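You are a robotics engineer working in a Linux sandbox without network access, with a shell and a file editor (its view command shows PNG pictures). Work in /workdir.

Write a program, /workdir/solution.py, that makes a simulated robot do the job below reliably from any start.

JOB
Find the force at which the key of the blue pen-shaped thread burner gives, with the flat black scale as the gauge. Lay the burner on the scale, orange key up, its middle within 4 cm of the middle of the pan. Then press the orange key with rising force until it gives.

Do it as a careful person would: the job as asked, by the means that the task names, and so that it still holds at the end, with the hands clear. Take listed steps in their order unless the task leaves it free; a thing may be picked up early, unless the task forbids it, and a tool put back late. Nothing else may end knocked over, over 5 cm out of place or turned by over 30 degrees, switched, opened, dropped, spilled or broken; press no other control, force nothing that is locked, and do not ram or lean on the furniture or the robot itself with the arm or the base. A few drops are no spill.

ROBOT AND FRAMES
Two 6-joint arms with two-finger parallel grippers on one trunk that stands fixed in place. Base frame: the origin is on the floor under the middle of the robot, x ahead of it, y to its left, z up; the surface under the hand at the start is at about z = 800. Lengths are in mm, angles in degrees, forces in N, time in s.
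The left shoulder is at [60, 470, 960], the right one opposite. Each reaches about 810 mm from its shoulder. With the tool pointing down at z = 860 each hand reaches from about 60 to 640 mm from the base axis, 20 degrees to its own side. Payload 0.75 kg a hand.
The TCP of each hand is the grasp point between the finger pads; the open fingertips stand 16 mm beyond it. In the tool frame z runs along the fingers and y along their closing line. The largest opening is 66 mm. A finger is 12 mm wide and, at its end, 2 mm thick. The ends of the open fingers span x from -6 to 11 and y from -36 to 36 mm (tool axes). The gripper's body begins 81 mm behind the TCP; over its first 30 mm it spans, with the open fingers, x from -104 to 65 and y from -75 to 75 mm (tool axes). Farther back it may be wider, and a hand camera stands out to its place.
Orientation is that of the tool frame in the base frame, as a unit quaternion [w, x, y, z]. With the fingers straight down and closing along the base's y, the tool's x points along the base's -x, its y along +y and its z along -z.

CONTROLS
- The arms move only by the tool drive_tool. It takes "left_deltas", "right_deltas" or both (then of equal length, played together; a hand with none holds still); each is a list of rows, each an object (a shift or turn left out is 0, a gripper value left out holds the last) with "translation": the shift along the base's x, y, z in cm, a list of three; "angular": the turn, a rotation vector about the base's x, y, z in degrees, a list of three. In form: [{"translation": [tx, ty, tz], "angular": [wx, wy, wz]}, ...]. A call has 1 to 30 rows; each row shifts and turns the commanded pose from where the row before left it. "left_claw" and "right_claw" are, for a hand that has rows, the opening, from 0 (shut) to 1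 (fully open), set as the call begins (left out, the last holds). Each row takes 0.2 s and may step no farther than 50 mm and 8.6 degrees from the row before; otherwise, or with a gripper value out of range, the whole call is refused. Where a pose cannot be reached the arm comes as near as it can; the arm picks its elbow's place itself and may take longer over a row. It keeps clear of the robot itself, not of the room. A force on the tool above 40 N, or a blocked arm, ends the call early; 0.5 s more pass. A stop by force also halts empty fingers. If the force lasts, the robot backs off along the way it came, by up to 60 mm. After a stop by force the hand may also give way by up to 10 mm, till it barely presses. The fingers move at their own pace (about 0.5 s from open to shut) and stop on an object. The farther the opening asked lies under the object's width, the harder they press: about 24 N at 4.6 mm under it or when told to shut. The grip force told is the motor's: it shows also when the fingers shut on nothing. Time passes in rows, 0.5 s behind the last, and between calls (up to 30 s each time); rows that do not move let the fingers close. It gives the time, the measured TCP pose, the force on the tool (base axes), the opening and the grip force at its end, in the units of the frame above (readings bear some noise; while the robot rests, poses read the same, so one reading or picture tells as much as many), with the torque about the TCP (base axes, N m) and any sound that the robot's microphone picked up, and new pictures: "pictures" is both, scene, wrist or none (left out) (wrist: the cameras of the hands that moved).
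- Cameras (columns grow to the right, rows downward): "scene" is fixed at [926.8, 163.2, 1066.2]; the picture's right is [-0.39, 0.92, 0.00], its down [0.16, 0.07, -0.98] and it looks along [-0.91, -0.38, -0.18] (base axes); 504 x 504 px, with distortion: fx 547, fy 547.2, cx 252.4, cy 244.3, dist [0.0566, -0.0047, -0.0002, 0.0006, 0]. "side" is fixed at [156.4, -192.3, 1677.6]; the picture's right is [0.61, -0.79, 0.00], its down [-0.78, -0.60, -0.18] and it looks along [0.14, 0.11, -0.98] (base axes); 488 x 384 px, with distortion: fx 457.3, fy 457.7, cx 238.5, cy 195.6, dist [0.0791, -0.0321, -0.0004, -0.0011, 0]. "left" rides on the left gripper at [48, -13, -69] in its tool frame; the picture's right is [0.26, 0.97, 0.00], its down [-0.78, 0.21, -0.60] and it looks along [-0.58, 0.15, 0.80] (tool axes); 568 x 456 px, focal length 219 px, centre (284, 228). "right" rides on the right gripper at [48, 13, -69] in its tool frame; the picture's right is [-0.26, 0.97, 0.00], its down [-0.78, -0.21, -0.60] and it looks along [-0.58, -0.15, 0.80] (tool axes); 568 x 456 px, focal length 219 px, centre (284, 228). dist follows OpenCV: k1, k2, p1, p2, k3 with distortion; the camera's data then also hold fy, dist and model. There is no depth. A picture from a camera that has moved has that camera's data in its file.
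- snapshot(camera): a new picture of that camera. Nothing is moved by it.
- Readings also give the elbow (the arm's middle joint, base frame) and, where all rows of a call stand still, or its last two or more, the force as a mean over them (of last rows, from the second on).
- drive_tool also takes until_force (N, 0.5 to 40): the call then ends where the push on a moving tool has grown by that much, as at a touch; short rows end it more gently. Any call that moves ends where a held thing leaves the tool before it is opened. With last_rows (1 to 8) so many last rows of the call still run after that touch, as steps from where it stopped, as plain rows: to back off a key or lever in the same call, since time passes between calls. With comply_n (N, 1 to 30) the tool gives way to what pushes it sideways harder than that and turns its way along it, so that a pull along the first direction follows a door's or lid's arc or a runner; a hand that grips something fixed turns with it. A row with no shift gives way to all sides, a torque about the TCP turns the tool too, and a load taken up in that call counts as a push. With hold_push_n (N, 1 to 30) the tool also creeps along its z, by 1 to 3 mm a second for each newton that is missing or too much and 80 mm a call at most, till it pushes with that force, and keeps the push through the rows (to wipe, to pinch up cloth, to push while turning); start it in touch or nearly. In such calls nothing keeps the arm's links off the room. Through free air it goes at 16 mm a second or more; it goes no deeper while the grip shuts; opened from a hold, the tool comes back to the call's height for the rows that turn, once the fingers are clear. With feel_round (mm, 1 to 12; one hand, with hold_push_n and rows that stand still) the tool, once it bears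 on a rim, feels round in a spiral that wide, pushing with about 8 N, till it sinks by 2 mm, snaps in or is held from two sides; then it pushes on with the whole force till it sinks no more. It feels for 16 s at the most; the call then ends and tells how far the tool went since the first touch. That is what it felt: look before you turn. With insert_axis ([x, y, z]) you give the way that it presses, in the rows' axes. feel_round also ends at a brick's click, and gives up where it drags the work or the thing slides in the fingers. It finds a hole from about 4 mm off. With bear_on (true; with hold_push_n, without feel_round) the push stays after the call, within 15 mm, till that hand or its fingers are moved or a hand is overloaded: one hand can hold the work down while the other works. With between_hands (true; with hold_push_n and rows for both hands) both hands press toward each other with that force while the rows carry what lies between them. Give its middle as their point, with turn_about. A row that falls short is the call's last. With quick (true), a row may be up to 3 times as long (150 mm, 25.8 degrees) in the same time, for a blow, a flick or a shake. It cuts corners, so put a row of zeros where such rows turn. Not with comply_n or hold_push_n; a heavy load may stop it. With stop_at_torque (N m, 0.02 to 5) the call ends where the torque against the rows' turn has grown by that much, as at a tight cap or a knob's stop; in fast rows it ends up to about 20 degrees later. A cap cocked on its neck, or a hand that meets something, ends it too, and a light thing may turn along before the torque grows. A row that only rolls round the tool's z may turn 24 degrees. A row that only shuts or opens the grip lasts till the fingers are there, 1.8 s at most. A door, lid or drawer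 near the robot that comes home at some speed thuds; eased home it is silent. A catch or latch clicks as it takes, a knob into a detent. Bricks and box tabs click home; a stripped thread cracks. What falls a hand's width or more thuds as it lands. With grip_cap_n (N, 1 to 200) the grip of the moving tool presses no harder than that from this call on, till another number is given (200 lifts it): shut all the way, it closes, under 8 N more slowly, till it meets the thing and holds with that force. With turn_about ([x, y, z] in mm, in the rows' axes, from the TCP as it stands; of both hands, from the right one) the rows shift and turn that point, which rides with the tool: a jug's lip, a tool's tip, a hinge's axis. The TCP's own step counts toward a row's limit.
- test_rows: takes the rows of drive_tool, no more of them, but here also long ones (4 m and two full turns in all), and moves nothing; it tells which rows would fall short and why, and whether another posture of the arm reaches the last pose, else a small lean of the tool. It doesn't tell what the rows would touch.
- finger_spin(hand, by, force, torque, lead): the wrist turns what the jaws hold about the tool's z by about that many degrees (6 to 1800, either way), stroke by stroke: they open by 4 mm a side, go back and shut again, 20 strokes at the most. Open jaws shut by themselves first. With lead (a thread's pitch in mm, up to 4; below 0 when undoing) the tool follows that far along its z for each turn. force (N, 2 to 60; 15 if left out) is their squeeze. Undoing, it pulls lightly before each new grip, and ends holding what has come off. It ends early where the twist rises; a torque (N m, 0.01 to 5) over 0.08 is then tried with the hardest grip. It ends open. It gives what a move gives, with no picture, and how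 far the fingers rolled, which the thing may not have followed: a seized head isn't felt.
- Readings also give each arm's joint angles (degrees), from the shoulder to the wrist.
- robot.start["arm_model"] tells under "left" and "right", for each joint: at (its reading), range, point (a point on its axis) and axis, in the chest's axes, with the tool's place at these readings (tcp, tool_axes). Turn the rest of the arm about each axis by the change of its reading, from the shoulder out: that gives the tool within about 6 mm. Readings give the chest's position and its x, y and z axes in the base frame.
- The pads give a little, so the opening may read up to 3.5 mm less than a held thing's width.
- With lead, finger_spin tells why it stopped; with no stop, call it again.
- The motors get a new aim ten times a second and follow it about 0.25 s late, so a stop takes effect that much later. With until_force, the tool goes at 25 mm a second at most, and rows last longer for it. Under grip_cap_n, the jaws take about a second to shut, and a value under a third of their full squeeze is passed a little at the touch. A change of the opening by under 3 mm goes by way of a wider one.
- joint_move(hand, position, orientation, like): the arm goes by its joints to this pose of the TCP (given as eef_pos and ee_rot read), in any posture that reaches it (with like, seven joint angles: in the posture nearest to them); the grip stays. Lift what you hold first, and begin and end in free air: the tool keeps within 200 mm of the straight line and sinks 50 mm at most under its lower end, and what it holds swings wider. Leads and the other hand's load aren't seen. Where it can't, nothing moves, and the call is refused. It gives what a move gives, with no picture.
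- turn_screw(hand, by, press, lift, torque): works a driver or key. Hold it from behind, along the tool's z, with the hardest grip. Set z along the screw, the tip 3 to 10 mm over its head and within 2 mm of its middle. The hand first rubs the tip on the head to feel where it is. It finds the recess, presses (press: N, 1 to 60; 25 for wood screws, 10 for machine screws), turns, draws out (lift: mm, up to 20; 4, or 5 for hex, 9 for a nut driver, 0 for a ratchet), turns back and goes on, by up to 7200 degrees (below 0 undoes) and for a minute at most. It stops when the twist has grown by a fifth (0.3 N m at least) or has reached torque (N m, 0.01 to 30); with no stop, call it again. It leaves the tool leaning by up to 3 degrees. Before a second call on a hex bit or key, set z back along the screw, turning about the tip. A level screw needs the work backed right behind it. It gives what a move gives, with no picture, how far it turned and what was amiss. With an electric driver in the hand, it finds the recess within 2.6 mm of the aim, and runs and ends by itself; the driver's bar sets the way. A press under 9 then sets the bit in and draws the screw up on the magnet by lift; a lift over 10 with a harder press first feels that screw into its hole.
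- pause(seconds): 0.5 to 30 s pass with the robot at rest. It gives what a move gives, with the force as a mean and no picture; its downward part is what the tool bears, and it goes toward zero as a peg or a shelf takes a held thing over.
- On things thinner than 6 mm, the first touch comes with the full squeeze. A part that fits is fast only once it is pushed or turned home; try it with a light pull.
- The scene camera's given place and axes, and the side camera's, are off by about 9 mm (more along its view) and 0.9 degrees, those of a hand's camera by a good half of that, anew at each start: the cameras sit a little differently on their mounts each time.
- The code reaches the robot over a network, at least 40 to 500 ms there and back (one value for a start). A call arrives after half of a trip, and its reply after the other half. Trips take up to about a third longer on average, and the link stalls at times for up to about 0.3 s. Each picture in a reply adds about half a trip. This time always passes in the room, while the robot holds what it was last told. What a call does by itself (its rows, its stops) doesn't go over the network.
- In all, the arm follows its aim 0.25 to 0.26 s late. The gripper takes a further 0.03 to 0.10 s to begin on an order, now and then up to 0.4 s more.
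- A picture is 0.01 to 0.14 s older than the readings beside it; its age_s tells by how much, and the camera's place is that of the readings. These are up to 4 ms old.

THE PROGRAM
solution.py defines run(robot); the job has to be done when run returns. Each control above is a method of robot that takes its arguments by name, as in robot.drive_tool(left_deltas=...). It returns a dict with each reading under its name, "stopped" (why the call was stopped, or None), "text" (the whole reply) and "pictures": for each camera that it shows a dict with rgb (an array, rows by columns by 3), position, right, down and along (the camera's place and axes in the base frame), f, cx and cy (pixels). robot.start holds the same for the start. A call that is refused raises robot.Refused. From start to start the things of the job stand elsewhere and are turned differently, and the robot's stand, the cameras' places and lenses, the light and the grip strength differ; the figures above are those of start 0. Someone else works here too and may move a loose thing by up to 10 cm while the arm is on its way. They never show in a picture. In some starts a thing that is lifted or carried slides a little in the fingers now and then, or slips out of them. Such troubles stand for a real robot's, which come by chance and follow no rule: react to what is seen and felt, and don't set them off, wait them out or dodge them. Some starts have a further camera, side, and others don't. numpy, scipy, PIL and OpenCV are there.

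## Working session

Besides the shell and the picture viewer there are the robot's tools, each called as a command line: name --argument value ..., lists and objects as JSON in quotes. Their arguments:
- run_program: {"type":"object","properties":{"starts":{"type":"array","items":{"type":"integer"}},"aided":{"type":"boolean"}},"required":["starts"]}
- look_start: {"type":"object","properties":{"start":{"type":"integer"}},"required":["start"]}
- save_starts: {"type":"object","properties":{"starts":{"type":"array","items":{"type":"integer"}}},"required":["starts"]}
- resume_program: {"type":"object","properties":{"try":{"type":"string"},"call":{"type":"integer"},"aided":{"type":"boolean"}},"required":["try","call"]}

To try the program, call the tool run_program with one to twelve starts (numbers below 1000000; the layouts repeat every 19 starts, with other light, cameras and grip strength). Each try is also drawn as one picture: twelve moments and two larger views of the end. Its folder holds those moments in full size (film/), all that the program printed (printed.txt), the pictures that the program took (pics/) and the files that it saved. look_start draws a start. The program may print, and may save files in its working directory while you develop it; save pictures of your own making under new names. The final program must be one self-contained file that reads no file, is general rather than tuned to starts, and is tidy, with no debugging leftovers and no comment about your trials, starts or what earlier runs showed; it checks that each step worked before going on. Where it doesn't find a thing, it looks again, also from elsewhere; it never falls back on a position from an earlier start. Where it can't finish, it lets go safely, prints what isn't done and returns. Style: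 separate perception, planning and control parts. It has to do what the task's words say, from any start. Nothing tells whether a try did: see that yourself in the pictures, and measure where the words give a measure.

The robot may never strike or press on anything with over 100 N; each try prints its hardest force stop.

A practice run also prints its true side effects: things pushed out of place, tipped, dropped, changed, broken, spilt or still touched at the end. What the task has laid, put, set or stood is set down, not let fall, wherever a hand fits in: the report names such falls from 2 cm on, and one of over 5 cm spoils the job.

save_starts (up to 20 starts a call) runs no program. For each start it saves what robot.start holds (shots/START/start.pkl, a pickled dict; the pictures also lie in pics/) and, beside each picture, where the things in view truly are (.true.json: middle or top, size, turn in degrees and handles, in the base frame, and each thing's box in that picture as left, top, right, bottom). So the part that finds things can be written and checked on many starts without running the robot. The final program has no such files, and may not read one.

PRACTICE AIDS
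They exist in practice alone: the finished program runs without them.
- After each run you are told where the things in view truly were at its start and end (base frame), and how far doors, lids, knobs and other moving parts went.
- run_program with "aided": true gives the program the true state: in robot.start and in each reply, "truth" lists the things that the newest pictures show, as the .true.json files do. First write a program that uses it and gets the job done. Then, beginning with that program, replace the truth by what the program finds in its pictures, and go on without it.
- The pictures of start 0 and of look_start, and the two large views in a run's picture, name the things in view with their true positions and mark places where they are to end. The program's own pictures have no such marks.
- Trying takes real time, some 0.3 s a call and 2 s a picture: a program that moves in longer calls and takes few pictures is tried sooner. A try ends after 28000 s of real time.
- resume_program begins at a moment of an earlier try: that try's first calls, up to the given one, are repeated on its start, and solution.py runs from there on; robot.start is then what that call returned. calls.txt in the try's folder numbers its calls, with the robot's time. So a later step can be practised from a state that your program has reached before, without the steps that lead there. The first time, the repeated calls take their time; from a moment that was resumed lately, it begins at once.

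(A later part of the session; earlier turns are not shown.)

```bash
cd /workdir; cat src/30_fit.py src/40_burner.py src/50_scale.py; cat dev/base.py dev/t1.py dev/t3.py dev/xlib.py
```

```text
# ======================================================================================
# Perception: fitting a model's outline to a picture
# ======================================================================================

@dataclass
class Part:
    """A convex part of a model, the colour that marks it and the least step at its edge."""
    corners: np.ndarray
    colour: str
    step: float


def rounded_box(low, high, radius):
    """Points on a box with rounded edges."""
    directions = np.array([d for d in itertools.product((0, 1, 2), repeat=3) if max(d) == 2], float)
    directions /= np.linalg.norm(directions, axis=1, keepdims=True)
    middle, half = np.add(low, high) / 2, np.subtract(high, low) / 2 - radius
    return np.vstack([middle + np.multiply(signs, half + radius * directions)
                      for signs in itertools.product((-1, 1), repeat=3)])


def rod(*rings):
    """Points on a body of revolution about x; each ring is (x, radius)."""
    angles = np.linspace(0.0, 2 * np.pi, 20, endpoint=False)
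    return np.vstack([np.column_stack([np.full(20, x), r * np.cos(angles), r * np.sin(angles)]) for x, r in rings])


def silhouette(view, pose, part):
    """The corners that make up a part's outline, and their pixels, anticlockwise."""
    pixels = view.project(pose.point(part.corners)).astype(np.float32)
    order = cv2.convexHull(pixels, returnPoints=False)[:, 0]
    return part.corners[order], pixels[order].astype(float)


def inside(outline, pixels, margin):
    """Which pixels lie within a convex outline that is widened by the margin."""
    sides = np.roll(outline, -1, axis=0) - outline
    normals = np.column_stack([sides[:, 1], -sides[:, 0]])
    normals /= np.maximum(np.linalg.norm(normals, axis=1, keepdims=True), 1e-9)
    return (((pixels[:, None] - outline[None]) * normals).sum(axis=2) < margin).all(axis=1)


def outline_points(view, pose, part):
    """Evenly spread model points on a part's outline, their pixels and the outward normals."""
    corners, pixels = silhouette(view, pose, part)
    sides = np.roll(pixels, -1, axis=0) - pixels
    lengths = np.maximum(np.linalg.norm(sides, axis=1), 1e-6)
    ends = np.cumsum(lengths)
    places = np.linspace(0.0, ends[-1], int(np.clip(ends[-1] / 2.5, 16, 160)), endpoint=False)
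    side = np.searchsorted(ends, places, side="right")
    share = 1.0 - (ends[side] - places) / lengths[side]
    points = corners[side] + share[:, None] * (np.roll(corners, -1, axis=0) - corners)[side]
    normals = np.column_stack([sides[side, 1], -sides[side, 0]]) / lengths[side, None]
    return points, view.project(pose.point(points)), normals


def fit_outline(view, guess, edges_of, reaches, shift_spread, tilt_spread):
    """The pose near the guess at which a model's outline meets the edges in the picture.

    edges_of(view, pose) lists (part, points, pixels, normals) of the outline that should show.
    Returns the pose and the share of that outline that was met.
    """
    spread = np.array([shift_spread] * 3 + [tilt_spread, tilt_spread, 15.0])
    change, met = np.zeros(6), 0.0

    def pose_of(trial):
        return Pose(turn(trial[3:]) @ guess.axes, guess.origin + trial[:3])

    for reach in reaches:
        found = []
        for part, points, pixels, normals in edges_of(view, pose_of(change)):
            if len(points):
                edges, fall = find_edges(getattr(view, part.colour), pixels, normals, reach)
                found.append((points, edges, normals, np.clip(fall / part.step - 0.5, 0.0, 1.0)))
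        if sum(len(entry[0]) for entry in found) < 12:
            return guess, 0.0
        points, edges, normals, weight = (np.concatenate(column) for column in zip(*found))

        def misses(trial):
            return ((view.project(pose_of(trial).point(points)) - edges) * normals).sum(axis=1)

        change = least_squares(lambda trial: np.r_[weight * misses(trial) / max(0.8, reach / 3), trial / spread],
                               change, loss="soft_l1", max_nfev=12).x
        met = float(np.mean((np.abs(misses(change)) < 1.3) & (weight > 0.3)))
    return pose_of(change), met


def blobs(mask, least):
    """The pixels of each patch of a mask, largest patch first."""
    count, labels, stats, _ = cv2.connectedComponentsWithStats(mask.astype(np.uint8))
    for label in sorted(range(1, count), key=lambda k: -stats[k, cv2.CC_STAT_AREA]):
        if stats[label, cv2.CC_STAT_AREA] >= least:
            yield np.argwhere(labels == label)[:, ::-1].astype(float)


def footprint(view, pixels, z):
    """Middle, heading, length and width of the box round a patch that lies at the level z."""
    points = view.on_level(pixels, z)[:, :2].astype(np.float32)
    middle, (length, width), angle = cv2.minAreaRect(points)
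    if width > length:
        length, width, angle = width, length, angle + 90.0
    return np.array([*middle, z]), angle, length, width


# ======================================================================================
# Perception: the burner
# ======================================================================================

BARREL = Part(rounded_box([BURNER_REAR, -BURNER_HALF, -BURNER_HALF], [BURNER_FRONT, BURNER_HALF, BURNER_HALF], 5.4),
              "blue", 0.02)
KEY = Part(rounded_box([6.85, -4.9, 8.0], [22.55, 4.9, KEY_TOP[2]], 1.0), "orange", 0.05)
CONE = Part(rod((27.8, 8.6), (47.5, 5.1)), "white", 0.025)
FERRULE = Part(rod((47.5, 4.1), (54.5, 4.1)), "orange", 0.03)
BLUE_LEAST, ORANGE_LEAST = 0.09, 0.16


def key_faces_camera(view, pose):
    return pose.local(view.camera.origin)[2] > KEY_TOP[2]


def burner_edges(view, pose):
    barrel, key, cone, ferrule = (silhouette(view, pose, part)[1] for part in (BARREL, KEY, CONE, FERRULE))
    key_shows = key_faces_camera(view, pose)
    edges = []
    for part, covers in ((BARREL, [cone, key] if key_shows else [cone]), (KEY, [] if key_shows else [barrel]),
                         (CONE, [barrel, ferrule]), (FERRULE, [cone])):
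        points, pixels, normals = outline_points(view, pose, part)
        clear = view.shows(pixels)
        for cover in covers:
            clear &= ~inside(cover, pixels, 1.5)
        edges.append((part, points[clear], pixels[clear], normals[clear]))
    return edges


def colour_share(view, points, image, least):
    """The share of the points in view that have a colour, or None if too few are in view."""
    pixels = view.project(points)
    pixels = pixels[view.shows(pixels)]
    return float(np.mean(sample(image, pixels) > least)) if len(pixels) >= 3 else None


def colours_agree(view, pose):
    """Whether barrel, cone and key have their colours where the pose puts them."""
    def line(low, high, y, z):
        return np.column_stack([np.linspace(low, high, 8), np.full(8, y), np.full(8, z)])

    flanks = np.vstack([line(-50.0, -5.0, y, z) for y, z in ((4, 4), (-4, 4), (4, -4), (-4, -4))])
    blue = colour_share(view, pose.point(flanks), view.blue, BLUE_LEAST * 0.7)
    barrel_white = np.median(sample(view.white, view.project(pose.point(flanks))))
    white = colour_share(view, pose.point(line(38.0, 44.0, 0, 0)), view.white - 1.3 * barrel_white, 0.0)
    key_line = pose.point(line(9.0, 20.5, 0, KEY_TOP[2] - 0.5))
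    orange = colour_share(view, key_line, view.orange, ORANGE_LEAST) if key_faces_camera(view, pose) else None
    marks = [share for share in (white, orange) if share is not None]
    return bool(marks) and min(marks) > 0.5 and (blue is None or blue > 0.5)


def track_burner(view, expected):
    """The burner's pose if it is within a few millimetres of where it is expected, else None."""
    pose, met = fit_outline(view, expected, burner_edges, (7.0, 4.0, 2.5), 6.0, 3.0)
    return pose if met > 0.55 and colours_agree(view, pose) else None


def burner_guesses(view, patch, rest_z):
    """Poses that a blue patch may stand for: both ways round, and on each side if no key shows on top."""
    middle, heading, length, width = footprint(view, patch, rest_z + BURNER_HALF)
    if not (35.0 < length < 140.0 and 10.0 < width < 45.0):
        return
    outline = cv2.convexHull(patch.astype(np.float32))[:, 0].astype(float)
    keys = [spot.mean(axis=0) for spot in blobs(view.orange > ORANGE_LEAST, 6)]
    keys = [spot for spot in keys if inside(outline, spot[None], 5.0)[0]]
    for roll, way in itertools.product((0.0, 90.0, -90.0, 180.0), (heading, heading + 180.0)):
        pose = lying(middle, way, roll)
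        if keys and roll != 180.0:
            key = pose.point(KEY_TOP - [0, 0, 1])
            shift = pose.local(view.on_level(keys[0], key[2]))[0] - KEY_TOP[0]
            if shift > 10.0:
                yield lying(pose.point([shift, 0, 0]), way, roll)
        elif not keys:
            yield lying(pose.point([length / 2 - BURNER_FRONT - 3.0, 0, 0]), way, roll)


def find_burner(view, rest_z=TABLE_Z):
    """The burner's pose, wherever it is in the picture and however it is rolled; or None."""
    mask = cv2.morphologyEx((view.blue > BLUE_LEAST).astype(np.uint8), cv2.MORPH_CLOSE, np.ones((5, 5), np.uint8))
    best, best_met = None, 0.6
    for patch in itertools.islice(blobs(mask, 120), 6):
        for guess in burner_guesses(view, patch, rest_z):
            pose, met = fit_outline(view, guess, burner_edges, (10.0, 7.0, 4.0, 2.5), 14.0, 4.0)
            if met > best_met and colours_agree(view, pose):
                best, best_met = pose, met
                if met > 0.85 and guess.roll == 0.0 and abs(pose.roll) < 15.0 and key_seen(view, pose):
                    return pose
    return best


def key_seen(view, pose):
    return bool(view.shows(view.project(pose.point(KEY_TOP)[None]))[0]) and key_faces_camera(view, pose)


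# ======================================================================================
# Perception: the scale and its display
# ======================================================================================

DISPLAY = Part(np.array([[sx * DISPLAY_HALF[0], sy * DISPLAY_HALF[1], 0.0] for sx in (-1, 1) for sy in (-1, 1)]),
               "green", 0.006)
GREEN_LEAST = 0.025


def display_edges(view, pose):
    points, pixels, normals = outline_points(view, pose, DISPLAY)
    clear = view.shows(pixels) & (np.abs(np.abs(points[:, :2]) - DISPLAY_HALF).max(axis=1) > 1.5)
    return [(DISPLAY, points[clear], pixels[clear], normals[clear])]


def track_scale(view, expected):
    """The scale's pose if its display is near where it is expected, else None."""
    pose, met = fit_outline(view, expected, display_edges, (9.0, 5.0, 2.5), 10.0, 3.0)
    return pose if met > 0.7 else None


def tare_button_contrast(view, pose):
    """How much brighter the letter on the tare button is than the button round it."""
    grid = np.array([[x, y, 0.0] for x in np.arange(-7.0, 7.1) for y in np.arange(-7.0, 7.1) if np.hypot(x, y) < 7.1])
    pixels = view.project(pose.point(TARE_BUTTON + grid))
    if not view.shows(pixels).all():
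        return None
    light, radius = sample(view.light, pixels), np.linalg.norm(grid, axis=1)
    return float(np.percentile(light[radius < 4.1], 85) / (np.percentile(light[radius > 4.5], 30) + 5.0))


def find_scale(view):
    """The scale's pose, from its pale green display and the tare button beside it; or None."""
    mask = cv2.morphologyEx(((view.green > GREEN_LEAST) & (view.light > 70)).astype(np.uint8),
                            cv2.MORPH_OPEN, np.ones((2, 2), np.uint8))
    mask = cv2.morphologyEx(mask, cv2.MORPH_CLOSE, np.ones((5, 5), np.uint8))
    for patch in itertools.islice(blobs(mask, 120), 12):
        middle, heading, length, width = footprint(view, patch, TABLE_Z + SCALE_HEIGHT)
        if not (45.0 < length < 85.0 and 17.0 < width < 40.0):
            continue
        pose, met = fit_outline(view, lying(middle, heading + 90.0), display_edges, (8.0, 5.0, 2.5), 14.0, 3.0)
        if met < 0.75:
            continue
        for way in (pose, pose @ lying([0, 0, 0], 180.0)):
            if (tare_button_contrast(view, way) or 0.0) > 1.35:
                return way
    return None

import sys,json,pickle,glob,time,os; sys.path.insert(0,'/workdir/dev')
exec(''.join(open(f).read() for f in sorted(glob.glob('/workdir/src/[1-9]*.py'))))
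from common import load
np.set_printoptions(precision=1,suppress=True,linewidth=160)
def tool_of(r,h):
    q=r[h+'_ee_rot']; return Pose(Rotation.from_quat([*q[1:],q[0]]).as_matrix(),np.array(r[h+'_eef_pos']))
def start_view(s,h):
    p=s['pictures'][h]; m=calibrate_mount(h,p,66.)
    if m is None: print('no mount',h); m=nominal_mount(h)
    return View(p,tool_of(s,h),m,66.,grey_of(p))
exec(open('dev/base.py').read())
rng=eval(sys.argv[1]); DD=[]
for i in rng:
    s,th=load(i); b=th['thread burner']; sc=th['tea scale pan']
    for h in HANDS:
        v=start_view(s,h); t=time.time(); p=find_burner(v); t1=time.time(); q=find_scale(v); t2=time.time()
        tb=lying(b['centre'],b['yaw']); vis=v.shows(v.project(tb.point([[-60,0,0],[0,0,0],[15,0,12],[40,0,0]]))).astype(int)
        ts=lying(np.array(sc['top'])-[104,0,0],0); vs=v.shows(v.project(ts.point([[-12,30,0],[12,30,0],[-12,-60,0],[12,-60,0]]))).astype(int)
        print(i,h[0],vis,None if p is None else (p.origin-b['centre'],round(wrap(p.heading-b['yaw'])),round(p.roll)),'%.1f'%(t1-t),'|',vs,None if q is None else (q.point(PAN_MIDDLE)-sc['top'],round(q.heading),round(tare_button_contrast(v,q),1),tare_button_contrast(v,q@lying([0,0,0],180))),'%.1f'%(t2-t1))
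exec(open('dev/base.py').read())
def flat(v,q,k=4):
    x,y=np.meshgrid(np.arange(-34,34,1/k),np.arange(-15,15,1/k))
    return sample(v.picture['rgb'].mean(2),v.project(q.point(np.stack([-y,-x,0*x],-1))))
s,th=load(2); m=calibrate_mount('right',s['pictures']['right'],66.); grey=grey_of(s['pictures']['right'])
L=pickle.load(open('runs/004_start2/log.pkl','rb')); T=[]; q=None
for j in (13,14,17,18,19,20,21,22,24,29,46,47,48,49,50,51,52):
    r=L[j][1]
    if 'right' not in r['pictures']: continue
    v=View(r['pictures']['right'],tool_of(r,'right'),m,r['right_finger_gap'],grey)
    q0=q=find_scale(v) if q is None else q
    q,met=fit_outline(v,q,display_edges,(9,5,2.5),6,2); print(j,q.point(PAN_MIDDLE),turn_vector(q.axes),round(met,2))
    T.append(flat(v,q)); q=q0
for i,h in ((1,'left'),(2,'left'),(3,'left'),(9,'left'),(11,'left')):
    s,th=load(i); v=start_view(s,h); q=find_scale(v); T.append(flat(v,q)); print(q.point(PAN_MIDDLE)-th['tea scale pan']['top'])
T=T[:21]
cv2.imwrite('pics/g.png',np.vstack([np.hstack(T[i:i+7]) for i in (0,7,14)]))
import numpy as np, cv2, pickle, time
from scipy.spatial.transform import Rotation as Rot
np.set_printoptions(precision=1,suppress=True)
def q2R(q): return Rot.from_quat([q[1],q[2],q[3],q[0]]).as_matrix()
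DOWN=np.diag([-1.,1,-1])
def Rz(a): return Rot.from_euler('z',a,degrees=True).as_matrix()
LOG=[]
class X:
    def __init__(s,robot): s.r=robot; s.last=robot.start; s.n=0
    def pos(s,h): return np.array(s.last[h+'_eef_pos'])
    def R(s,h): return q2R(s.last[h+'_ee_rot'])
    def rec(s,tag,h,rep):
        s.last={**s.last,**rep}; s.n+=1
        e=Rot.from_matrix(s.R(h)@DOWN.T).as_rotvec(degrees=True)
        print(s.n,tag,h,'t',rep.get('time_s'),'p',s.pos(h),'r',e,'F',s.last[h+'_force'],'gap',s.last[h+'_finger_gap'],s.last[h+'_grip_force'],rep['stopped'], [l for l in rep['text'].split('\n') if not l.startswith(('left','right','chest','time_s'))])
        LOG.append((tag,rep)); return rep
    def step(s,h,d=(0,0,0),w=(0,0,0),tag='',n=None,still=0,claw=None,**k):
        d=np.array(d,float); w=np.array(w,float)
        n=n or int(max(1,np.ceil(np.linalg.norm(d)/25),np.ceil(np.linalg.norm(w)/7)))
        rows=[{'translation':list(d/n/10),'angular':list(w/n)}]*n+[{'translation':[0,0,0]}]*still
        k[h+'_deltas']=rows
        if claw is not None: k[h+'_claw']=claw
        return s.rec(tag+' d=%s'%d,h,s.r.drive_tool(**k))
    def goto(s,h,p,R=None,tag='',**k):
        w=(0,0,0) if R is None else Rot.from_matrix(R@s.R(h).T).as_rotvec(degrees=True)
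        return s.step(h,np.array(p)-s.pos(h),w,tag=tag+' to %s'%np.array(p,float),**k)
    def save(s): pickle.dump(LOG,open('log.pkl','wb'))
def truth(rep,name):
    for t in rep['truth']:
        if t['name']==name: return t
```

```bash
cd /workdir; cat runs/004_start2/printed.txt | cut -c1-260; cat dev/e2.py dev/e3.py; cat runs/005_start3/printed.txt | cut -c1-220 | head -80
```

```text
1 park d=[ 14.  377.   32.7] left t 3.8 p [ 302.5  327.5 1005.6] r [ 0.2  0.8 -0.2] F [10.8, -7.1, 1.2] gap 66.0 0.0 None []
2 over d=[ -50.3   -6.8 -192.5] right t 7.6 p [ 271.8 -353.7  904.7] r [-0.1 -0.2 -3. ] F [2.1, 0.9, 6.5] gap 43.1 0.1 None []
{'name': 'thread burner', 'centre': [259.0, -354.0, 809.0], 'size': [139.0, 19.0, 19.0], 'yaw': 177.0, 'tilt': 0, 'foot_top_z': [800.0, 819.0]}
3 over d=[0. 0. 0.] right t 8.5 p [ 271.6 -353.8  904.5] r [-0.1 -0.2 -3. ] F [1.8, 0.8, 6.3] gap 43.1 0.0 None []
4 over d=[  0.   0. -50.] right t 9.8 p [ 273.4 -353.5  855.1] r [-0.1 -0.2 -3. ] F [2.8, 2.1, 7.5] gap 43.1 0.0 None []
key [ 245.5 -347.6  822.5]
5 fine d=[  3.8   4.2 -15.1] right t 11.1 p [ 277.4 -350.5  838.7] r [-0.2 -0.2 -2.9] F [1.5, -0.4, 7.1] gap 43.1 0.1 None []
6 fine d=[-0.2  1.2  1.3] right t 12.3 p [ 276.6 -349.8  838.7] r [-0.2 -0.1 -2.9] F [2.3, -0.5, 3.3] gap 43.1 0.0 None []
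7 fine d=[0.6 0.5 1.3] right t 13.4 p [ 275.3 -350.5  838.7] r [-0.3  0.2 -2.9] F [0.1, -1.9, -1.1] gap 43.1 0.1 None []
8  d=[  0.   0. -19.] right t 14.2 p [ 277.9 -349.2  823.8] r [-0.2 -0.2 -2.9] F [3.3, 1.4, 5.6] gap 43.1 0.0 None []
9 fine d=[-0.7 -0.1 -3.8] right t 15.4 p [ 278.1 -348.5  819.3] r [-0.2 -0.3 -2.7] F [3.8, -0.1, 7.2] gap 43.1 0.1 None []
10 fine d=[-0.9 -0.8  0.7] right t 16.6 p [ 276.9 -348.9  818.5] r [-0.2 -0.1 -2.7] F [4.5, 3.1, 4.5] gap 43.1 0.0 None []
11  d=[0. 0. 0.] right t 17.4 p [ 276.7 -349.   818.4] r [-0.3 -0.1 -2.7] F [3.9, 2.3, 4.3] gap 43.1 0.1 None []
12  d=[0. 0. 0.] right t 20.7 p [ 274.6 -349.6  817.4] r [-0.3  0.  -2.7] F [3.9, 1.7, 2.6] gap 18.6 9.9 None []
13  d=[ 0.  0. 45.] right t 21.8 p [ 268.3 -352.6  854.9] r [-1.   1.3 -2.7] F [-2.9, -0.3, -10.0] gap 18.6 9.8 None []
14 carry d=[ 92.4 298.5   4.6] right t 25.1 p [364.4 -57.3 862.7] r [ -1.   -0.3 -89.8] F [-13.6, -18.0, -1.7] gap 18.6 10.0 None []
15  d=[  0.    0.  -22.6] right t 26.0 p [368.  -52.7 844.3] r [ -0.4  -0.3 -89.8] F [4.2, 5.2, 4.1] gap 18.6 9.6 None []
16  d=[ 0.  0. -3.] right t 26.8 p [367.4 -52.9 840.5] r [ -0.5  -0.1 -89.8] F [4.2, 5.0, 4.2] gap 18.6 10.1 None []
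17  d=[ 0.  0. -3.] right t 27.6 p [367.7 -52.8 837.6] r [ -0.5  -0.1 -89.8] F [2.1, 1.3, 4.5] gap 18.6 9.9 None []
18  d=[ 0.  0. -3.] right t 28.5 p [368.  -52.4 836.1] r [ -0.3  -0.1 -89.9] F [-5.0, -7.8, 4.3] gap 18.6 10.3 None []
19  d=[ 0.  0. -3.] right t 29.3 p [367.5 -53.3 833.3] r [ -0.8  -0.4 -89.9] F [-2.7, -5.9, 6.0] gap 18.6 9.8 None []
20  d=[ 0.  0. -3.] right t 30.1 p [368.  -52.3 833.1] r [ -0.5  -0.3 -89.8] F [-0.3, -2.5, 8.6] gap 18.3 9.2 None []
21  d=[0. 0. 0.] right t 31.8 p [366.6 -51.4 831.7] r [ -0.5  -0.4 -90. ] F [4.5, 5.6, 12.3] gap 38.8 0.0 None []
22  d=[ 0.  0. 40.] right t 32.8 p [361.5 -57.1 843.9] r [ -3.6  -0.9 -89.8] F [-2.3, -3.6, -8.8] gap 39.4 0.0 None []
23  d=[ 0.  28.7  2.6] right t 34.2 p [367.8 -26.8 866.6] r [ -1.3  -0.5 -89.8] F [-14.3, -22.6, -2.8] gap 39.4 0.0 None []
key [370.2 -18.1 840.5]
24 fine d=[ 2.4  5.  -0.6] right t 35.5 p [370.2 -21.5 866. ] r [ -1.3  -0.5 -89.8] F [-14.8, -23.1, -2.0] gap 39.4 0.0 None []
25  d=[0. 0. 0.] right t 36.2 p [370.2 -21.3 866.1] r [ -1.3  -0.5 -89.8] F [-15.0, -21.8, -2.1] gap 39.4 0.0 None []
key [370.2 -17.3 840.5]
26  d=[0. 0. 0.] right t 39.9 p [368.9 -19.3 865.3] r [ -1.3  -0.4 -90. ] F [0.5, 2.7, 1.8] gap 0.0 25.9 None []
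27 fine d=[ 1.3 -1.7 -1.3] right t 41.1 p [369.6 -19.7 865. ] r [ -1.3  -0.4 -90. ] F [2.7, 4.2, 3.1] gap 0.0 25.9 None []
28 fine d=[ 0.6 -1.3 -1. ] right t 42.2 p [370.2 -21.1 862.2] r [ -1.3  -0.4 -90. ] F [7.2, 10.9, 4.3] gap 0.0 25.9 None []
29 fine d=[-0.   0.1  1.8] right t 43.4 p [370.5 -21.7 861.8] r [ -1.4  -0.4 -90. ] F [1.9, 3.7, 0.8] gap 0.0 25.7 None []
30  d=[0. 0. 0.] right t 44.2 p [370.4 -21.8 861.7] r [ -1.4  -0.4 -90. ] F [1.8, 3.4, 0.6] gap 0.0 26.2 None []
31 press d=[ 0.  0. -1.] right t 45.1 p [370.4 -21.9 861.6] r [ -1.5  -0.4 -90. ] F [6.3, 9.9, 3.4] gap 0.0 25.8 None []
      [([371.0, -46.0, 827.0], None, 0), ([370.0, -31.0, 839.0], -0.0, None)]
32 press d=[ 0.  0. -1.] right t 45.9 p [370.4 -22.  861.4] r [ -1.5  -0.4 -90. ] F [5.8, 9.1, 2.5] gap 0.0 25.8 None []
      [([371.0, -46.0, 827.0], None, 0), ([370.0, -31.0, 839.0], -0.0, None)]
33 press d=[ 0.  0. -1.] right t 46.8 p [370.6 -22.  861.1] r [ -1.5  -0.4 -90. ] F [4.6, 6.0, 2.9] gap 0.0 25.7 None []
      [([371.0, -46.0, 827.0], None, 0), ([370.0, -31.0, 839.0], -0.0, None)]
34 press d=[ 0.  0. -1.] right t 47.6 p [370.8 -21.7 860.9] r [ -1.3  -0.4 -90. ] F [4.7, 7.6, 4.0] gap 0.0 26.2 None []
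      [([371.0, -46.0, 827.0], None, 0), ([370.0, -31.0, 839.0], -0.0, None)]
35 press d=[ 0.  0. -1.] right t 48.4 p [370.8 -21.5 860.4] r [ -1.1  -0.4 -90. ] F [5.9, 10.7, 3.7] gap 0.0 25.9 None []
      [([371.0, -46.0, 827.0], None, 0), ([370.0, -31.0, 839.0], -0.0, None)]
36 press d=[ 0.  0. -1.] right t 49.3 p [370.4 -22.1 858.7] r [ -1.3  -0.4 -90. ] F [7.8, 10.7, 4.2] gap 0.0 25.8 None []
      [([371.0, -46.0, 827.0], None, 0), ([370.0, -31.0, 839.0], -0.0, None)]
37 press d=[ 0.  0. -1.] right t 50.1 p [370.3 -22.2 858.5] r [ -1.3  -0.4 -90. ] F [1.3, 2.4, 2.4] gap 0.0 25.6 None []
      [([371.0, -46.0, 827.0], None, 0), ([370.0, -31.0, 839.0], -0.0, None)]
38 press d=[ 0.  0. -1.] right t 51.0 p [370.6 -21.9 858.3] r [ -1.3  -0.4 -90. ] F [4.7, 6.1, 3.2] gap 0.0 25.7 None []
      [([371.0, -46.0, 827.0], None, 0), ([370.0, -31.0, 839.0], -0.0, None)]
39 press d=[ 0.  0. -1.] right t 51.8 p [370.9 -21.7 857.9] r [ -1.1  -0.3 -90. ] F [5.2, 8.3, 3.9] gap 0.0 26.1 None []
      [([371.0, -46.0, 827.0], None, 0), ([370.0, -31.0, 839.0], -0.0, None)]
40 press d=[ 0.  0. -1.] right t 52.6 p [370.8 -21.8 857. ] r [ -1.1  -0.4 -90. ] F [1.9, 3.8, 3.8] gap 0.0 25.4 None []
      [([371.0, -46.0, 827.0], None, 0), ([370.0, -31.0, 839.0], -0.0, None)]
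41 press d=[ 0.  0. -1.] right t 53.5 p [371.1 -21.4 856.2] r [ -0.9  -0.3 -90. ] F [5.4, 9.4, 5.1] gap 0.0 25.6 None []
      [([371.0, -46.0, 827.0], None, 0), ([370.0, -31.0, 839.0], -0.0, None)]
42 press d=[ 0.  0. -1.] right t 54.3 p [371.  -21.5 855.9] r [ -0.9  -0.3 -90. ] F [1.5, 0.5, 4.1] gap 0.0 25.6 None []
      [([371.0, -46.0, 827.0], None, 0), ([370.0, -31.0, 839.0], -0.0, None)]
43 press d=[ 0.  0. -1.] right t 55.2 p [371.3 -21.  855.7] r [ -0.8  -0.3 -90. ] F [4.8, 6.4, 4.5] gap 0.0 25.6 None []
      [([371.0, -46.0, 827.0], None, 0), ([370.0, -31.0, 839.0], -0.0, None)]
44 press d=[ 0.  0. -1.] right t 56.0 p [371.3 -20.9 855.4] r [ -0.8  -0.3 -90. ] F [3.6, 4.4, 5.1] gap 0.0 26.1 None []
      [([371.0, -46.0, 827.0], None, 0), ([370.0, -31.0, 839.0], -0.0, None)]
45 press d=[ 0.  0. -1.] right t 56.9 p [371.5 -20.6 854.6] r [ -0.8  -0.3 -90. ] F [3.0, 4.6, 4.9] gap 0.0 26.3 None []
      [([371.0, -46.0, 827.0], None, 0), ([370.0, -31.0, 839.0], -0.0, None)]
46 press d=[ 0.  0. -1.] right t 57.7 p [371.5 -21.  853.7] r [ -0.8  -0.3 -90. ] F [0.5, 0.7, 4.5] gap 0.0 26.0 None []
      [([371.0, -46.0, 827.0], None, 0), ([370.0, -31.0, 839.0], -0.0, None)]
47 press d=[ 0.  0. -1.] right t 58.5 p [371.8 -20.5 853.3] r [ -0.6  -0.3 -90. ] F [4.2, 6.8, 6.3] gap 0.0 25.4 None []
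      [([371.0, -46.0, 827.0], None, 0), ([370.0, -31.0, 839.0], -0.0, None)]
48 press d=[ 0.  0. -1.] right t 59.4 p [371.7 -20.7 851.9] r [ -0.5  -0.3 -90. ] F [5.3, 7.5, 5.6] gap 0.0 25.8 None []
      [([371.0, -46.0, 827.0], None, 0), ([370.0, -31.0, 838.0], 1.0, None)]
49 press d=[ 0.  0. -1.] right t 60.2 p [372.  -20.7 851.2] r [ -0.5  -0.3 -90. ] F [5.1, 6.5, 7.1] gap 0.0 26.0 None ['heard: click']
      [([371.0, -46.0, 827.0], None, 0), ([370.0, -31.0, 837.0], 1.7, None)]
50 press d=[ 0.  0. -1.] right t 61.0 p [372.2 -20.7 850.7] r [ -0.5  -0.1 -90. ] F [10.2, 15.0, 10.1] gap 0.0 26.1 None []
      [([371.0, -46.0, 827.0], None, 0), ([370.0, -31.0, 837.0], 2.0, None)]
51 press d=[ 0.  0. -1.] right t 61.9 p [371.7 -20.5 850.8] r [ -0.5  -0.1 -90. ] F [4.3, 6.2, 8.9] gap 0.0 25.9 None []
52 press d=[ 0.  0. -1.] right t 62.8 p [371.7 -20.4 850.8] r [ -0.5  -0.1 -90. ] F [3.6, 4.9, 9.3] gap 0.0 26.0 None []
53  d=[ 0.  0. 60.] right t 64.0 p [368.2 -24.2 880.7] r [ -3.8  -0.8 -90. ] F [-3.3, -4.7, -8.2] gap 0.0 26.0 None []
def run(robot):
    x=Y(robot); b=truth(robot.start,'thread burner'); c=np.array(b['centre']); pan=np.array(truth(robot.start,'tea scale pan')['top'])
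    cal=np.array(CAL); h='right'
    x.to('left',[300,330,1000],DOWN,'park')
    e=Rz(b['yaw'])[:,0]; R=Rz(b['yaw']-180)@DOWN
    g=c-14*e
    rep=x.to(h,[g[0],g[1],900],R,'over',claw=.65,pictures='both',still=8)
    b=truth(rep,'thread burner'); c=np.array(b['centre']); print(b); e=Rz(b['yaw'])[:,0]; R=Rz(b['yaw']-180)@DOWN; g=c-14*e
    x.to(h,[g[0],g[1],900],R,'over',claw=.65)
    rep=x.to(h,[g[0],g[1],850],R,'over',pictures='wrist',still=2)
    k=key_world(x,h,cal,rep,822.5,c+14.7*e+[0,0,13]); print('key',k)
    g=k-28*e-3.7*R[:,0]
    x.fine(h,[g[0],g[1],840]); x.to(h,x.cmd[h][0]+[0,0,-19]); x.fine(h,[g[0],g[1],820],2)
    x.step(h,pictures='both'); z0=x.pos(h)[2]
    x.step(h,claw=0,still=4,pictures='both',grip_cap_n=12)
    x.to(h,x.cmd[h][0]+[0,0,45],pictures='both')
    R=Rz(-90)@DOWN; e=np.array([0,1.,0]); g=pan-14*e
    x.to(h,[g[0],g[1],865],R,'carry',pictures='both')
    x.to(h,[g[0],g[1],z0+24],pictures='wrist')
    for i in range(5): x.to(h,x.cmd[h][0]+[0,0,-3],pictures='wrist')
    x.step(h,claw=.6,still=3,pictures='wrist')
    k=pan+14.7*e
    x.to(h,x.cmd[h][0]+[0,0,40])
    rep=x.to(h,[k[0],k[1],870],pictures='wrist',still=2)
    k=key_world(x,h,cal,rep,840.5,k+[0,0,23]); print('key',k)
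    g=k-3.7*R[:,0]
    x.fine(h,[g[0],g[1],866]); rep=x.step(h,pictures='wrist')
    k=key_world(x,h,cal,rep,840.5,k); print('key',k); g=k-3.7*R[:,0]
    x.step(h,claw=0,still=3)
    x.fine(h,[g[0],g[1],864]); x.step(h,pictures='both')
    for i in range(26):
        rep=x.to(h,x.cmd[h][0]+[0,0,-1],pictures='wrist',tag='press')
        print('     ',[(t['centre'],t.get('now'),t.get('tilt')) for t in rep['truth'] if 'burner' in t['name']])
        if truth(rep,'thread burner key') and truth(rep,'thread burner key')['now']>1.7: break
    for i in range(2): rep=x.to(h,x.cmd[h][0]+[0,0,-1],pictures='both',tag='press')
    x.to(h,x.cmd[h][0]+[0,0,60],pictures='wrist')
    x.save()
def run(robot):
    x=Y(robot); h='right'
    x.to('left',[300,330,1000],DOWN,'park')
    R=Rz(-90)@DOWN
    def P(n,t=.5):
        for i in range(n): x.rec('pause',h,robot.pause(seconds=t))
    def C(): print('   cmd',x.cmd[h][0])
    x.to(h,[368,-37,900],R,'over',claw=0); C(); P(3); P(2,4)
    x.to(h,[368,-37,930],R,'up'); C(); P(3); P(2,4)
    x.to(h,[368,-37,900],R,'down slow',n=15); C(); P(3); P(2,4)
    for i in range(14): x.to(h,x.cmd[h][0]+[0,0,-.3],tag='fine')
    C()
    for i in range(6): x.to(h,x.cmd[h][0]+[0,0,-1],tag='ramp',n=10)
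    C(); P(2)
    x.step(h,still=10,tag='still'); x.step(h,still=10,tag='still')
    x.to(h,x.cmd[h][0]+[0,0,30],R,'up slow',n=15); C(); P(2)
    x.step(h,still=10,tag='still');x.step(h,still=10,tag='still')
    x.step(h,claw=.6,still=3); x.step(h,claw=0,still=3)
    r=robot.snapshot(camera='right'); print(r.keys(), r['text'])
    x.save()
1 park d=[ 12.7 364.5  33.1] left t 3.6 p [ 301.8  326.9 1007.8] r [ 0.2  0.5 -0.1] F [10.8, -7.9, 1.5] gap 65.9 0.0 None []
2 over d=[  43.   347.8 -118.6] right t 7.3 p [367.7 -41.6 895.1] r [ -1.1  -0.4 -89.7] F [-12.4, -19.7, -3.2] gap 0.0 25.5 None []
   cmd [368. -37. 900.]
3 pause right t 8.5 p [368.3 -40.6 895.5] r [ -1.   -0.4 -89.7] F [-13.0, -18.7, -2.9] gap 0.0 25.8 None []
4 pause right t 9.7 p [368.3 -40.4 895.6] r [ -1.   -0.4 -89.7] F [-10.9, -16.6, -1.5] gap 0.0 25.8 None []
5 pause right t 10.8 p [368.4 -40.2 895.7] r [ -1.   -0.4 -89.7] F [-10.7, -15.6, -1.8] gap 0.0 25.6 None []
6 pause right t 15.5 p [368.3 -39.7 895.6] r [ -1.   -0.4 -89.7] F [-7.4, -10.4, -0.1] gap 0.0 26.0 None []
7 pause right t 20.2 p [368.2 -39.5 895.4] r [ -1.   -0.4 -89.7] F [-5.3, -7.0, 0.0] gap 0.0 25.5 None []
8 up d=[ 0.  0. 30.] right t 21.2 p [367.1 -40.3 914.9] r [ -2.4  -0.6 -89.7] F [-7.6, -12.2, -7.8] gap 0.0 26.3 None []
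   cmd [368. -37. 930.]
9 pause right t 22.4 p [367.2 -40.1 916.2] r [ -2.2  -0.6 -89.7] F [-7.7, -13.0, -6.0] gap 0.0 26.0 None []
10 pause right t 23.6 p [367.2 -39.9 916.6] r [ -2.2  -0.6 -89.7] F [-6.0, -10.8, -5.8] gap 0.0 25.5 None []
11 pause right t 24.8 p [367.6 -39.6 917. ] r [ -2.2  -0.5 -89.7] F [-5.8, -8.5, -4.1] gap 0.0 25.5 None []
12 pause right t 29.4 p [367.2 -39.  917.7] r [ -1.9  -0.5 -89.7] F [-2.6, -4.7, -2.7] gap 0.0 25.5 None []
13 pause right t 34.1 p [367.3 -38.6 918.3] r [ -1.9  -0.5 -89.7] F [-1.2, -1.9, -1.6] gap 0.0 25.9 None []
14 down slow d=[  0.   0. -30.] right t 37.8 p [368.8 -36.8 901.9] r [ -0.5  -0.4 -89.7] F [3.7, 5.1, 6.7] gap 0.0 26.1 None []
   cmd [368. -37. 900.]
15 pause right t 38.9 p [368.6 -37.  901.4] r [ -0.6  -0.4 -89.7] F [1.9, 3.7, 5.9] gap 0.0 25.8 None []
16 pause right t 40.1 p [368.6 -37.2 900.9] r [ -0.6  -0.4 -89.7] F [2.4, 3.1, 4.7] gap 0.0 25.4 None []
17 pause right t 41.2 p [368.6 -37.3 900.5] r [ -0.6  -0.4 -89.7] F [3.4, 3.7, 5.8] gap 0.0 26.2 None []
18 pause right t 45.9 p [368.1 -37.7 898.8] r [ -0.9  -0.4 -89.7] F [1.4, 2.2, 4.3] gap 0.0 25.7 None []
19 pause right t 50.5 p [368.1 -38.2 897.8] r [ -1.   -0.4 -89.7] F [-0.1, 0.0, 3.6] gap 0.0 25.6 None []
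20 fine d=[ 0.   0.  -0.3] right t 51.4 p [368.  -38.2 897.6] r [ -1.1  -0.5 -89.7] F [-1.0, -0.9, 3.3] gap 0.0 25.9 None []
21 fine d=[ 0.   0.  -0.3] right t 52.3 p [368.2 -38.  897.4] r [ -1.   -0.4 -89.7] F [2.4, 3.2, 5.0] gap 0.0 25.6 None []
22 fine d=[ 0.   0.  -0.3] right t 53.2 p [367.8 -38.1 897.2] r [ -1.   -0.4 -89.7] F [2.3, 3.5, 4.4] gap 0.0 25.8 None []
23 fine d=[ 0.   0.  -0.3] right t 54.0 p [367.9 -38.1 896.9] r [ -1.   -0.4 -89.7] F [1.1, 1.9, 4.1] gap 0.0 26.3 None []
24 fine d=[ 0.   0.  -0.3] right t 54.9 p [367.8 -38.1 896.7] r [ -1.   -0.4 -89.7] F [1.6, 2.6, 2.8] gap 0.0 25.5 None []
25 fine d=[ 0.   0.  -0.3] right t 55.8 p [368.  -37.9 896.5] r [ -1.   -0.4 -89.7] F [2.3, 2.6, 4.6] gap 0.0 25.9 None []
26 fine d=[ 0.   0.  -0.3] right t 56.6 p [368.  -37.9 896.2] r [ -1.   -0.4 -89.7] F [2.7, 2.8, 4.8] gap 0.0 25.4 None []
27 fine d=[ 0.   0.  -0.3] right t 57.5 p [368.3 -37.5 896. ] r [ -0.9  -0.4 -89.7] F [3.1, 4.7, 5.1] gap 0.0 26.1 None []
28 fine d=[ 0.   0.  -0.3] right t 58.4 p [368.1 -37.6 895.5] r [ -0.9  -0.4 -89.7] F [2.8, 3.5, 5.5] gap 0.0 25.5 None []
29 fine d=[ 0.   0.  -0.3] right t 59.2 p [368.1 -37.7 894.1] r [ -1.   -0.5 -89.7] F [5.5, 7.6, 6.0] gap 0.0 25.6 None []
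30 fine d=[ 0.   0.  -0.3] right t 60.1 p [368.  -37.8 893.9] r [ -1.   -0.4 -89.7] F [-2.7, -4.6, 1.3] gap 0.0 26.6 None []
31 fine d=[ 0.   0.  -0.3] right t 60.9 p [368.  -37.8 893.7] r [ -1.   -0.4 -89.7] F [0.4, 0.6, 3.9] gap 0.0 25.8 None []
32 fine d=[ 0.   0.  -0.3] right t 61.8 p [368.  -38.  893.6] r [ -1.   -0.4 -89.7] F [-0.4, -0.3, 4.0] gap 0.0 25.7 None []
33 fine d=[ 0.   0.  -0.3] right t 62.7 p [368.  -38.  893.5] r [ -1.   -0.4 -89.7] F [0.0, -0.4, 2.8] gap 0.0 26.1 None []
   cmd [368.  -37.  895.8]
34 ramp d=[ 0.  0. -1.] right t 65.4 p [368.  -38.2 892.8] r [ -1.   -0.4 -89.7] F [2.3, 2.6, 4.3] gap 0.0 26.0 None []
35 ramp d=[ 0.  0. -1.] right t 68.0 p [368.  -38.1 892.2] r [ -1.1  -0.5 -89.7] F [0.8, 2.1, 4.3] gap 0.0 26.3 None []
36 ramp d=[ 0.  0. -1.] right t 70.7 p [368.4 -37.7 891.4] r [ -0.9  -0.4 -89.7] F [3.8, 4.7, 5.6] gap 0.0 25.6 None []
37 ramp d=[ 0.  0. -1.] right t 73.4 p [368.  -38.  890.5] r [ -1.   -0.4 -89.7] F [0.3, -0.9, 4.1] gap 0.0 26.0 None []
38 ramp d=[ 0.  0. -1.] right t 76.0 p [367.9 -38.1 890. ] r [ -0.9  -0.5 -89.7] F [-1.4, -1.5, 3.5] gap 0.0 25.6 None []
39 ramp d=[ 0.  0. -1.] right t 78.7 p [368.2 -37.8 889.1] r [ -0.9  -0.5 -89.7] F [0.6, 0.7, 4.8] gap 0.0 25.5 None []
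   cmd [368.  -37.  889.8]
40 pause right t 79.8 p [368.2 -37.9 888.7] r [ -0.9  -0.5 -89.7] F [0.2, 0.9, 4.4] gap 0.0 25.6 None []
41 pause right t 81.0 p [368.  -38.  888.5] r [ -1.   -0.4 -89.7] F [0.1, 0.3, 3.9] gap 0.0 25.6 None []
42 still d=[0. 0. 0.] right t 83.9 p [368.  -38.1 887.9] r [ -1.1  -0.5 -89.7] F [-0.6, -1.0, 2.8] gap 0.0 26.1 None []
43 still d=[0. 0. 0.] right t 86.8 p [368.  -38.  887.2] r [ -1.1  -0.5 -89.7] F [-1.2, -1.5, 3.1] gap 0.0 25.8 None []
44 up slow d=[ 0.  0. 30.] right t 90.4 p [366.6 -39.8 902.8] r [ -2.5  -0.6 -89.7] F [-7.2, -10.8, -6.8] gap 0.0 25.4 None []
   cmd [368.  -37.  919.8]
45 pause right t 91.6 p [366.7 -39.6 903.3] r [ -2.5  -0.6 -89.7] F [-6.4, -8.6, -6.5] gap 0.0 25.8 None []
46 pause right t 92.8 p [367.1 -39.3 903.9] r [ -2.4  -0.8 -89.7] F [-4.9, -7.3, -6.2] gap 0.0 26.5 None []
47 still d=[0. 0. 0.] right t 95.7 p [367.2 -39.1 904.7] r [ -2.4  -0.6 -89.7] F [-3.8, -4.2, -4.3] gap 0.0 25.9 None []
48 still d=[0. 0. 0.] right t 98.5 p [367.6 -38.8 905.5] r [ -2.2  -0.6 -89.7] F [-2.2, -2.2, -3.0] gap 0.0 26.0 None []
49  d=[0. 0. 0.] right t 100.2 p [367.9 -39.  905.8] r [ -2.2  -0.8 -89.7] F [1.7, 2.1, -1.7] gap 40.0 0.1 None []
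50  d=[0. 0. 0.] right t 101.9 p [367.7 -38.8 906. ] r [ -2.2  -0.6 -89.7] F [2.4, 4.0, -0.8] gap 0.0 26.1 None []
dict_keys(['stopped', 'text', 'taken', 'pictures']) taken
```

```bash
cd /workdir; python dev/t3.py; cat shots/0/pics/000_scene.true.json | python -m json.tool | head -150 | tr -d ' \n'; ls shots/0 shots/0/pics
```

```text
13 [368.  -26.2 814.7] [ 1.2 -3.4 -2. ] 1.0
14 [366.8 -27.9 814.1] [ 1.4 -3.5 -2. ] 1.0
17 [367.1 -27.1 816.1] [ 1.3 -3.8 -1.7] 1.0
18 [367.2 -27.1 816.4] [ 1.1 -4.  -1.7] 1.0
19 [366.9 -26.7 816. ] [ 1.2 -3.8 -1.5] 1.0
20 [367.4 -26.6 815.9] [ 1.2 -3.8 -1.4] 1.0
22 [368.1 -26.3 813.3] [ 1.5 -3.2 -2.1] 1.0
24 [368.4 -25.6 814. ] [ 1.4 -3.5 -2. ] 1.0
29 [367.4 -25.8 813.1] [ 1.5 -3.3 -2. ] 1.0
46 [367.  -26.  813.5] [ 1.4 -3.3 -1.8] 1.0
47 [366.7 -26.2 813.1] [ 1.4 -3.4 -1.8] 1.0
48 [367.2 -26.2 813.6] [ 1.4 -3.5 -1.8] 1.0
49 [367.2 -26.5 813.8] [ 1.6 -3.4 -1.9] 1.0
50 [366.5 -26.  813.5] [ 1.4 -3.3 -1.7] 1.0
51 [366.5 -26.  813.4] [ 1.3 -3.2 -1.7] 1.0
52 [368.8 -25.1 813. ] [ 1.2 -3.1 -2. ] 1.0
[-4.9  2.2 -2.1]
[-6.7 -1.4  0.1]
[ 2.  11.7 -3.2]
[-2.8 -4.   2.4]
[ 4.  25.  -7.2]
{"time_s":0.0,"things":[{"name":"threadburner","centre":[331.0,-183.0,809.0],"size":[139.0,19.0,19.0],"yaw":-29.0,"tilt":0,"foot_top_z":[800.0,819.0],"box":[133,318,226,349]},{"name":"teascalepan","top":[368.0,52.0,818.0],"size":[146.0,140.0],"yaw":-90.0},{"name":"threadburnerkey","centre":[344.0,-190.0,821.0],"moves":"slides","axis":[0.0,0.0,-1.0],"now":-0.0,"shut_open":[0.0,2.0],"box":[164,328,178,333]},{"name":"teascale","centre":[350.0,52.0,809.0],"size":[170.0,220.0,18.0],"yaw":-90.0,"tilt":0,"foot_top_z":[800.0,818.0],"box":[254,325,442,428]},{"name":"teascaletarebutton","centre":[264.0,-3.0,819.0],"handles":[[264.0,-3.0,821.0]],"moves":"slides","axis":[0.0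,0.0,-1.0],"now":-0.0,"shut_open":[0.0,2.0],"box":[320,328,334,334]},{"name":"firsttassellocktip","centre":[535.0,-61.0,841.0],"moves":"turns","axis":[-0.45,-0.89,0.0],"pivot":[555.0,-66.0,856.0],"now":1.1,"shut_open":[-80.0,80.0],"box":[165,386,186,shots/0:
pics
start.pkl

shots/0/pics:
000_left.json
000_left.png
000_left.true.json
000_right.json
000_right.png
000_right.true.json
000_scene.json
000_scene.png
000_scene.true.json
000_side.json
000_side.png
000_side.true.json[ WARN:0@2.455] global loadsave.cpp:1063 imwrite_ Unsupported depth image for selected encoder is fallbacked to CV_8U.
```

View /workdir/pics/g.png

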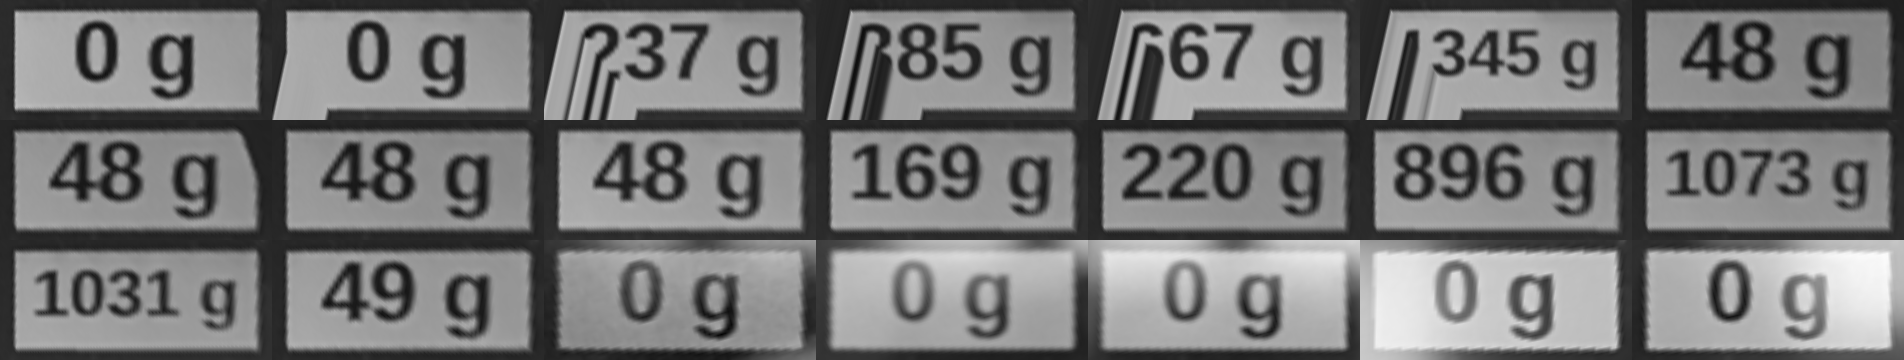

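```bash
cd /workdir; ls runs/004_start2/pics | tr '\n' ' '; fc-list | head -20; find / -iname "*.ttf" 2>/dev/null | head
```

```text
(no output)
```

```bash
cd /workdir; P=runs/004_start2/pics; python dev/grid.py pics/g.png 3 1 $P/002_right.png $P/004_right.png $P/013_right.png $P/015_right.png $P/021_right.png $P/025_right.png $P/034_right.png $P/056_right.png $P/058_scene.png; cat dev/grid.py
```

```text
import sys,cv2,numpy as np,os
def grid(files,out,cols=3,scale=1.0,w=568,h=456):
    T=[]
    for f in files:
        im=cv2.imread(f) if isinstance(f,str) else f
        s=min(w/im.shape[1],h/im.shape[0])*scale
        r=cv2.resize(im,None,fx=s,fy=s,interpolation=cv2.INTER_CUBIC if s>1 else cv2.INTER_AREA)
        o=np.zeros((int(h*scale)+1,int(w*scale)+1,3),np.uint8); o[:r.shape[0],:r.shape[1]]=r
        if isinstance(f,str): cv2.putText(o,'/'.join(f.split('/')[-3::2])[:-4],(5,15),0,0.5,(0,255,0),1)
        T.append(o)
    while len(T)%cols: T.append(np.zeros_like(T[0]))
    cv2.imwrite(out,np.vstack([np.hstack(T[i:i+cols]) for i in range(0,len(T),cols)]))
if __name__=='__main__':
    grid(sys.argv[4:],sys.argv[1],int(sys.argv[2]),float(sys.argv[3]))
```

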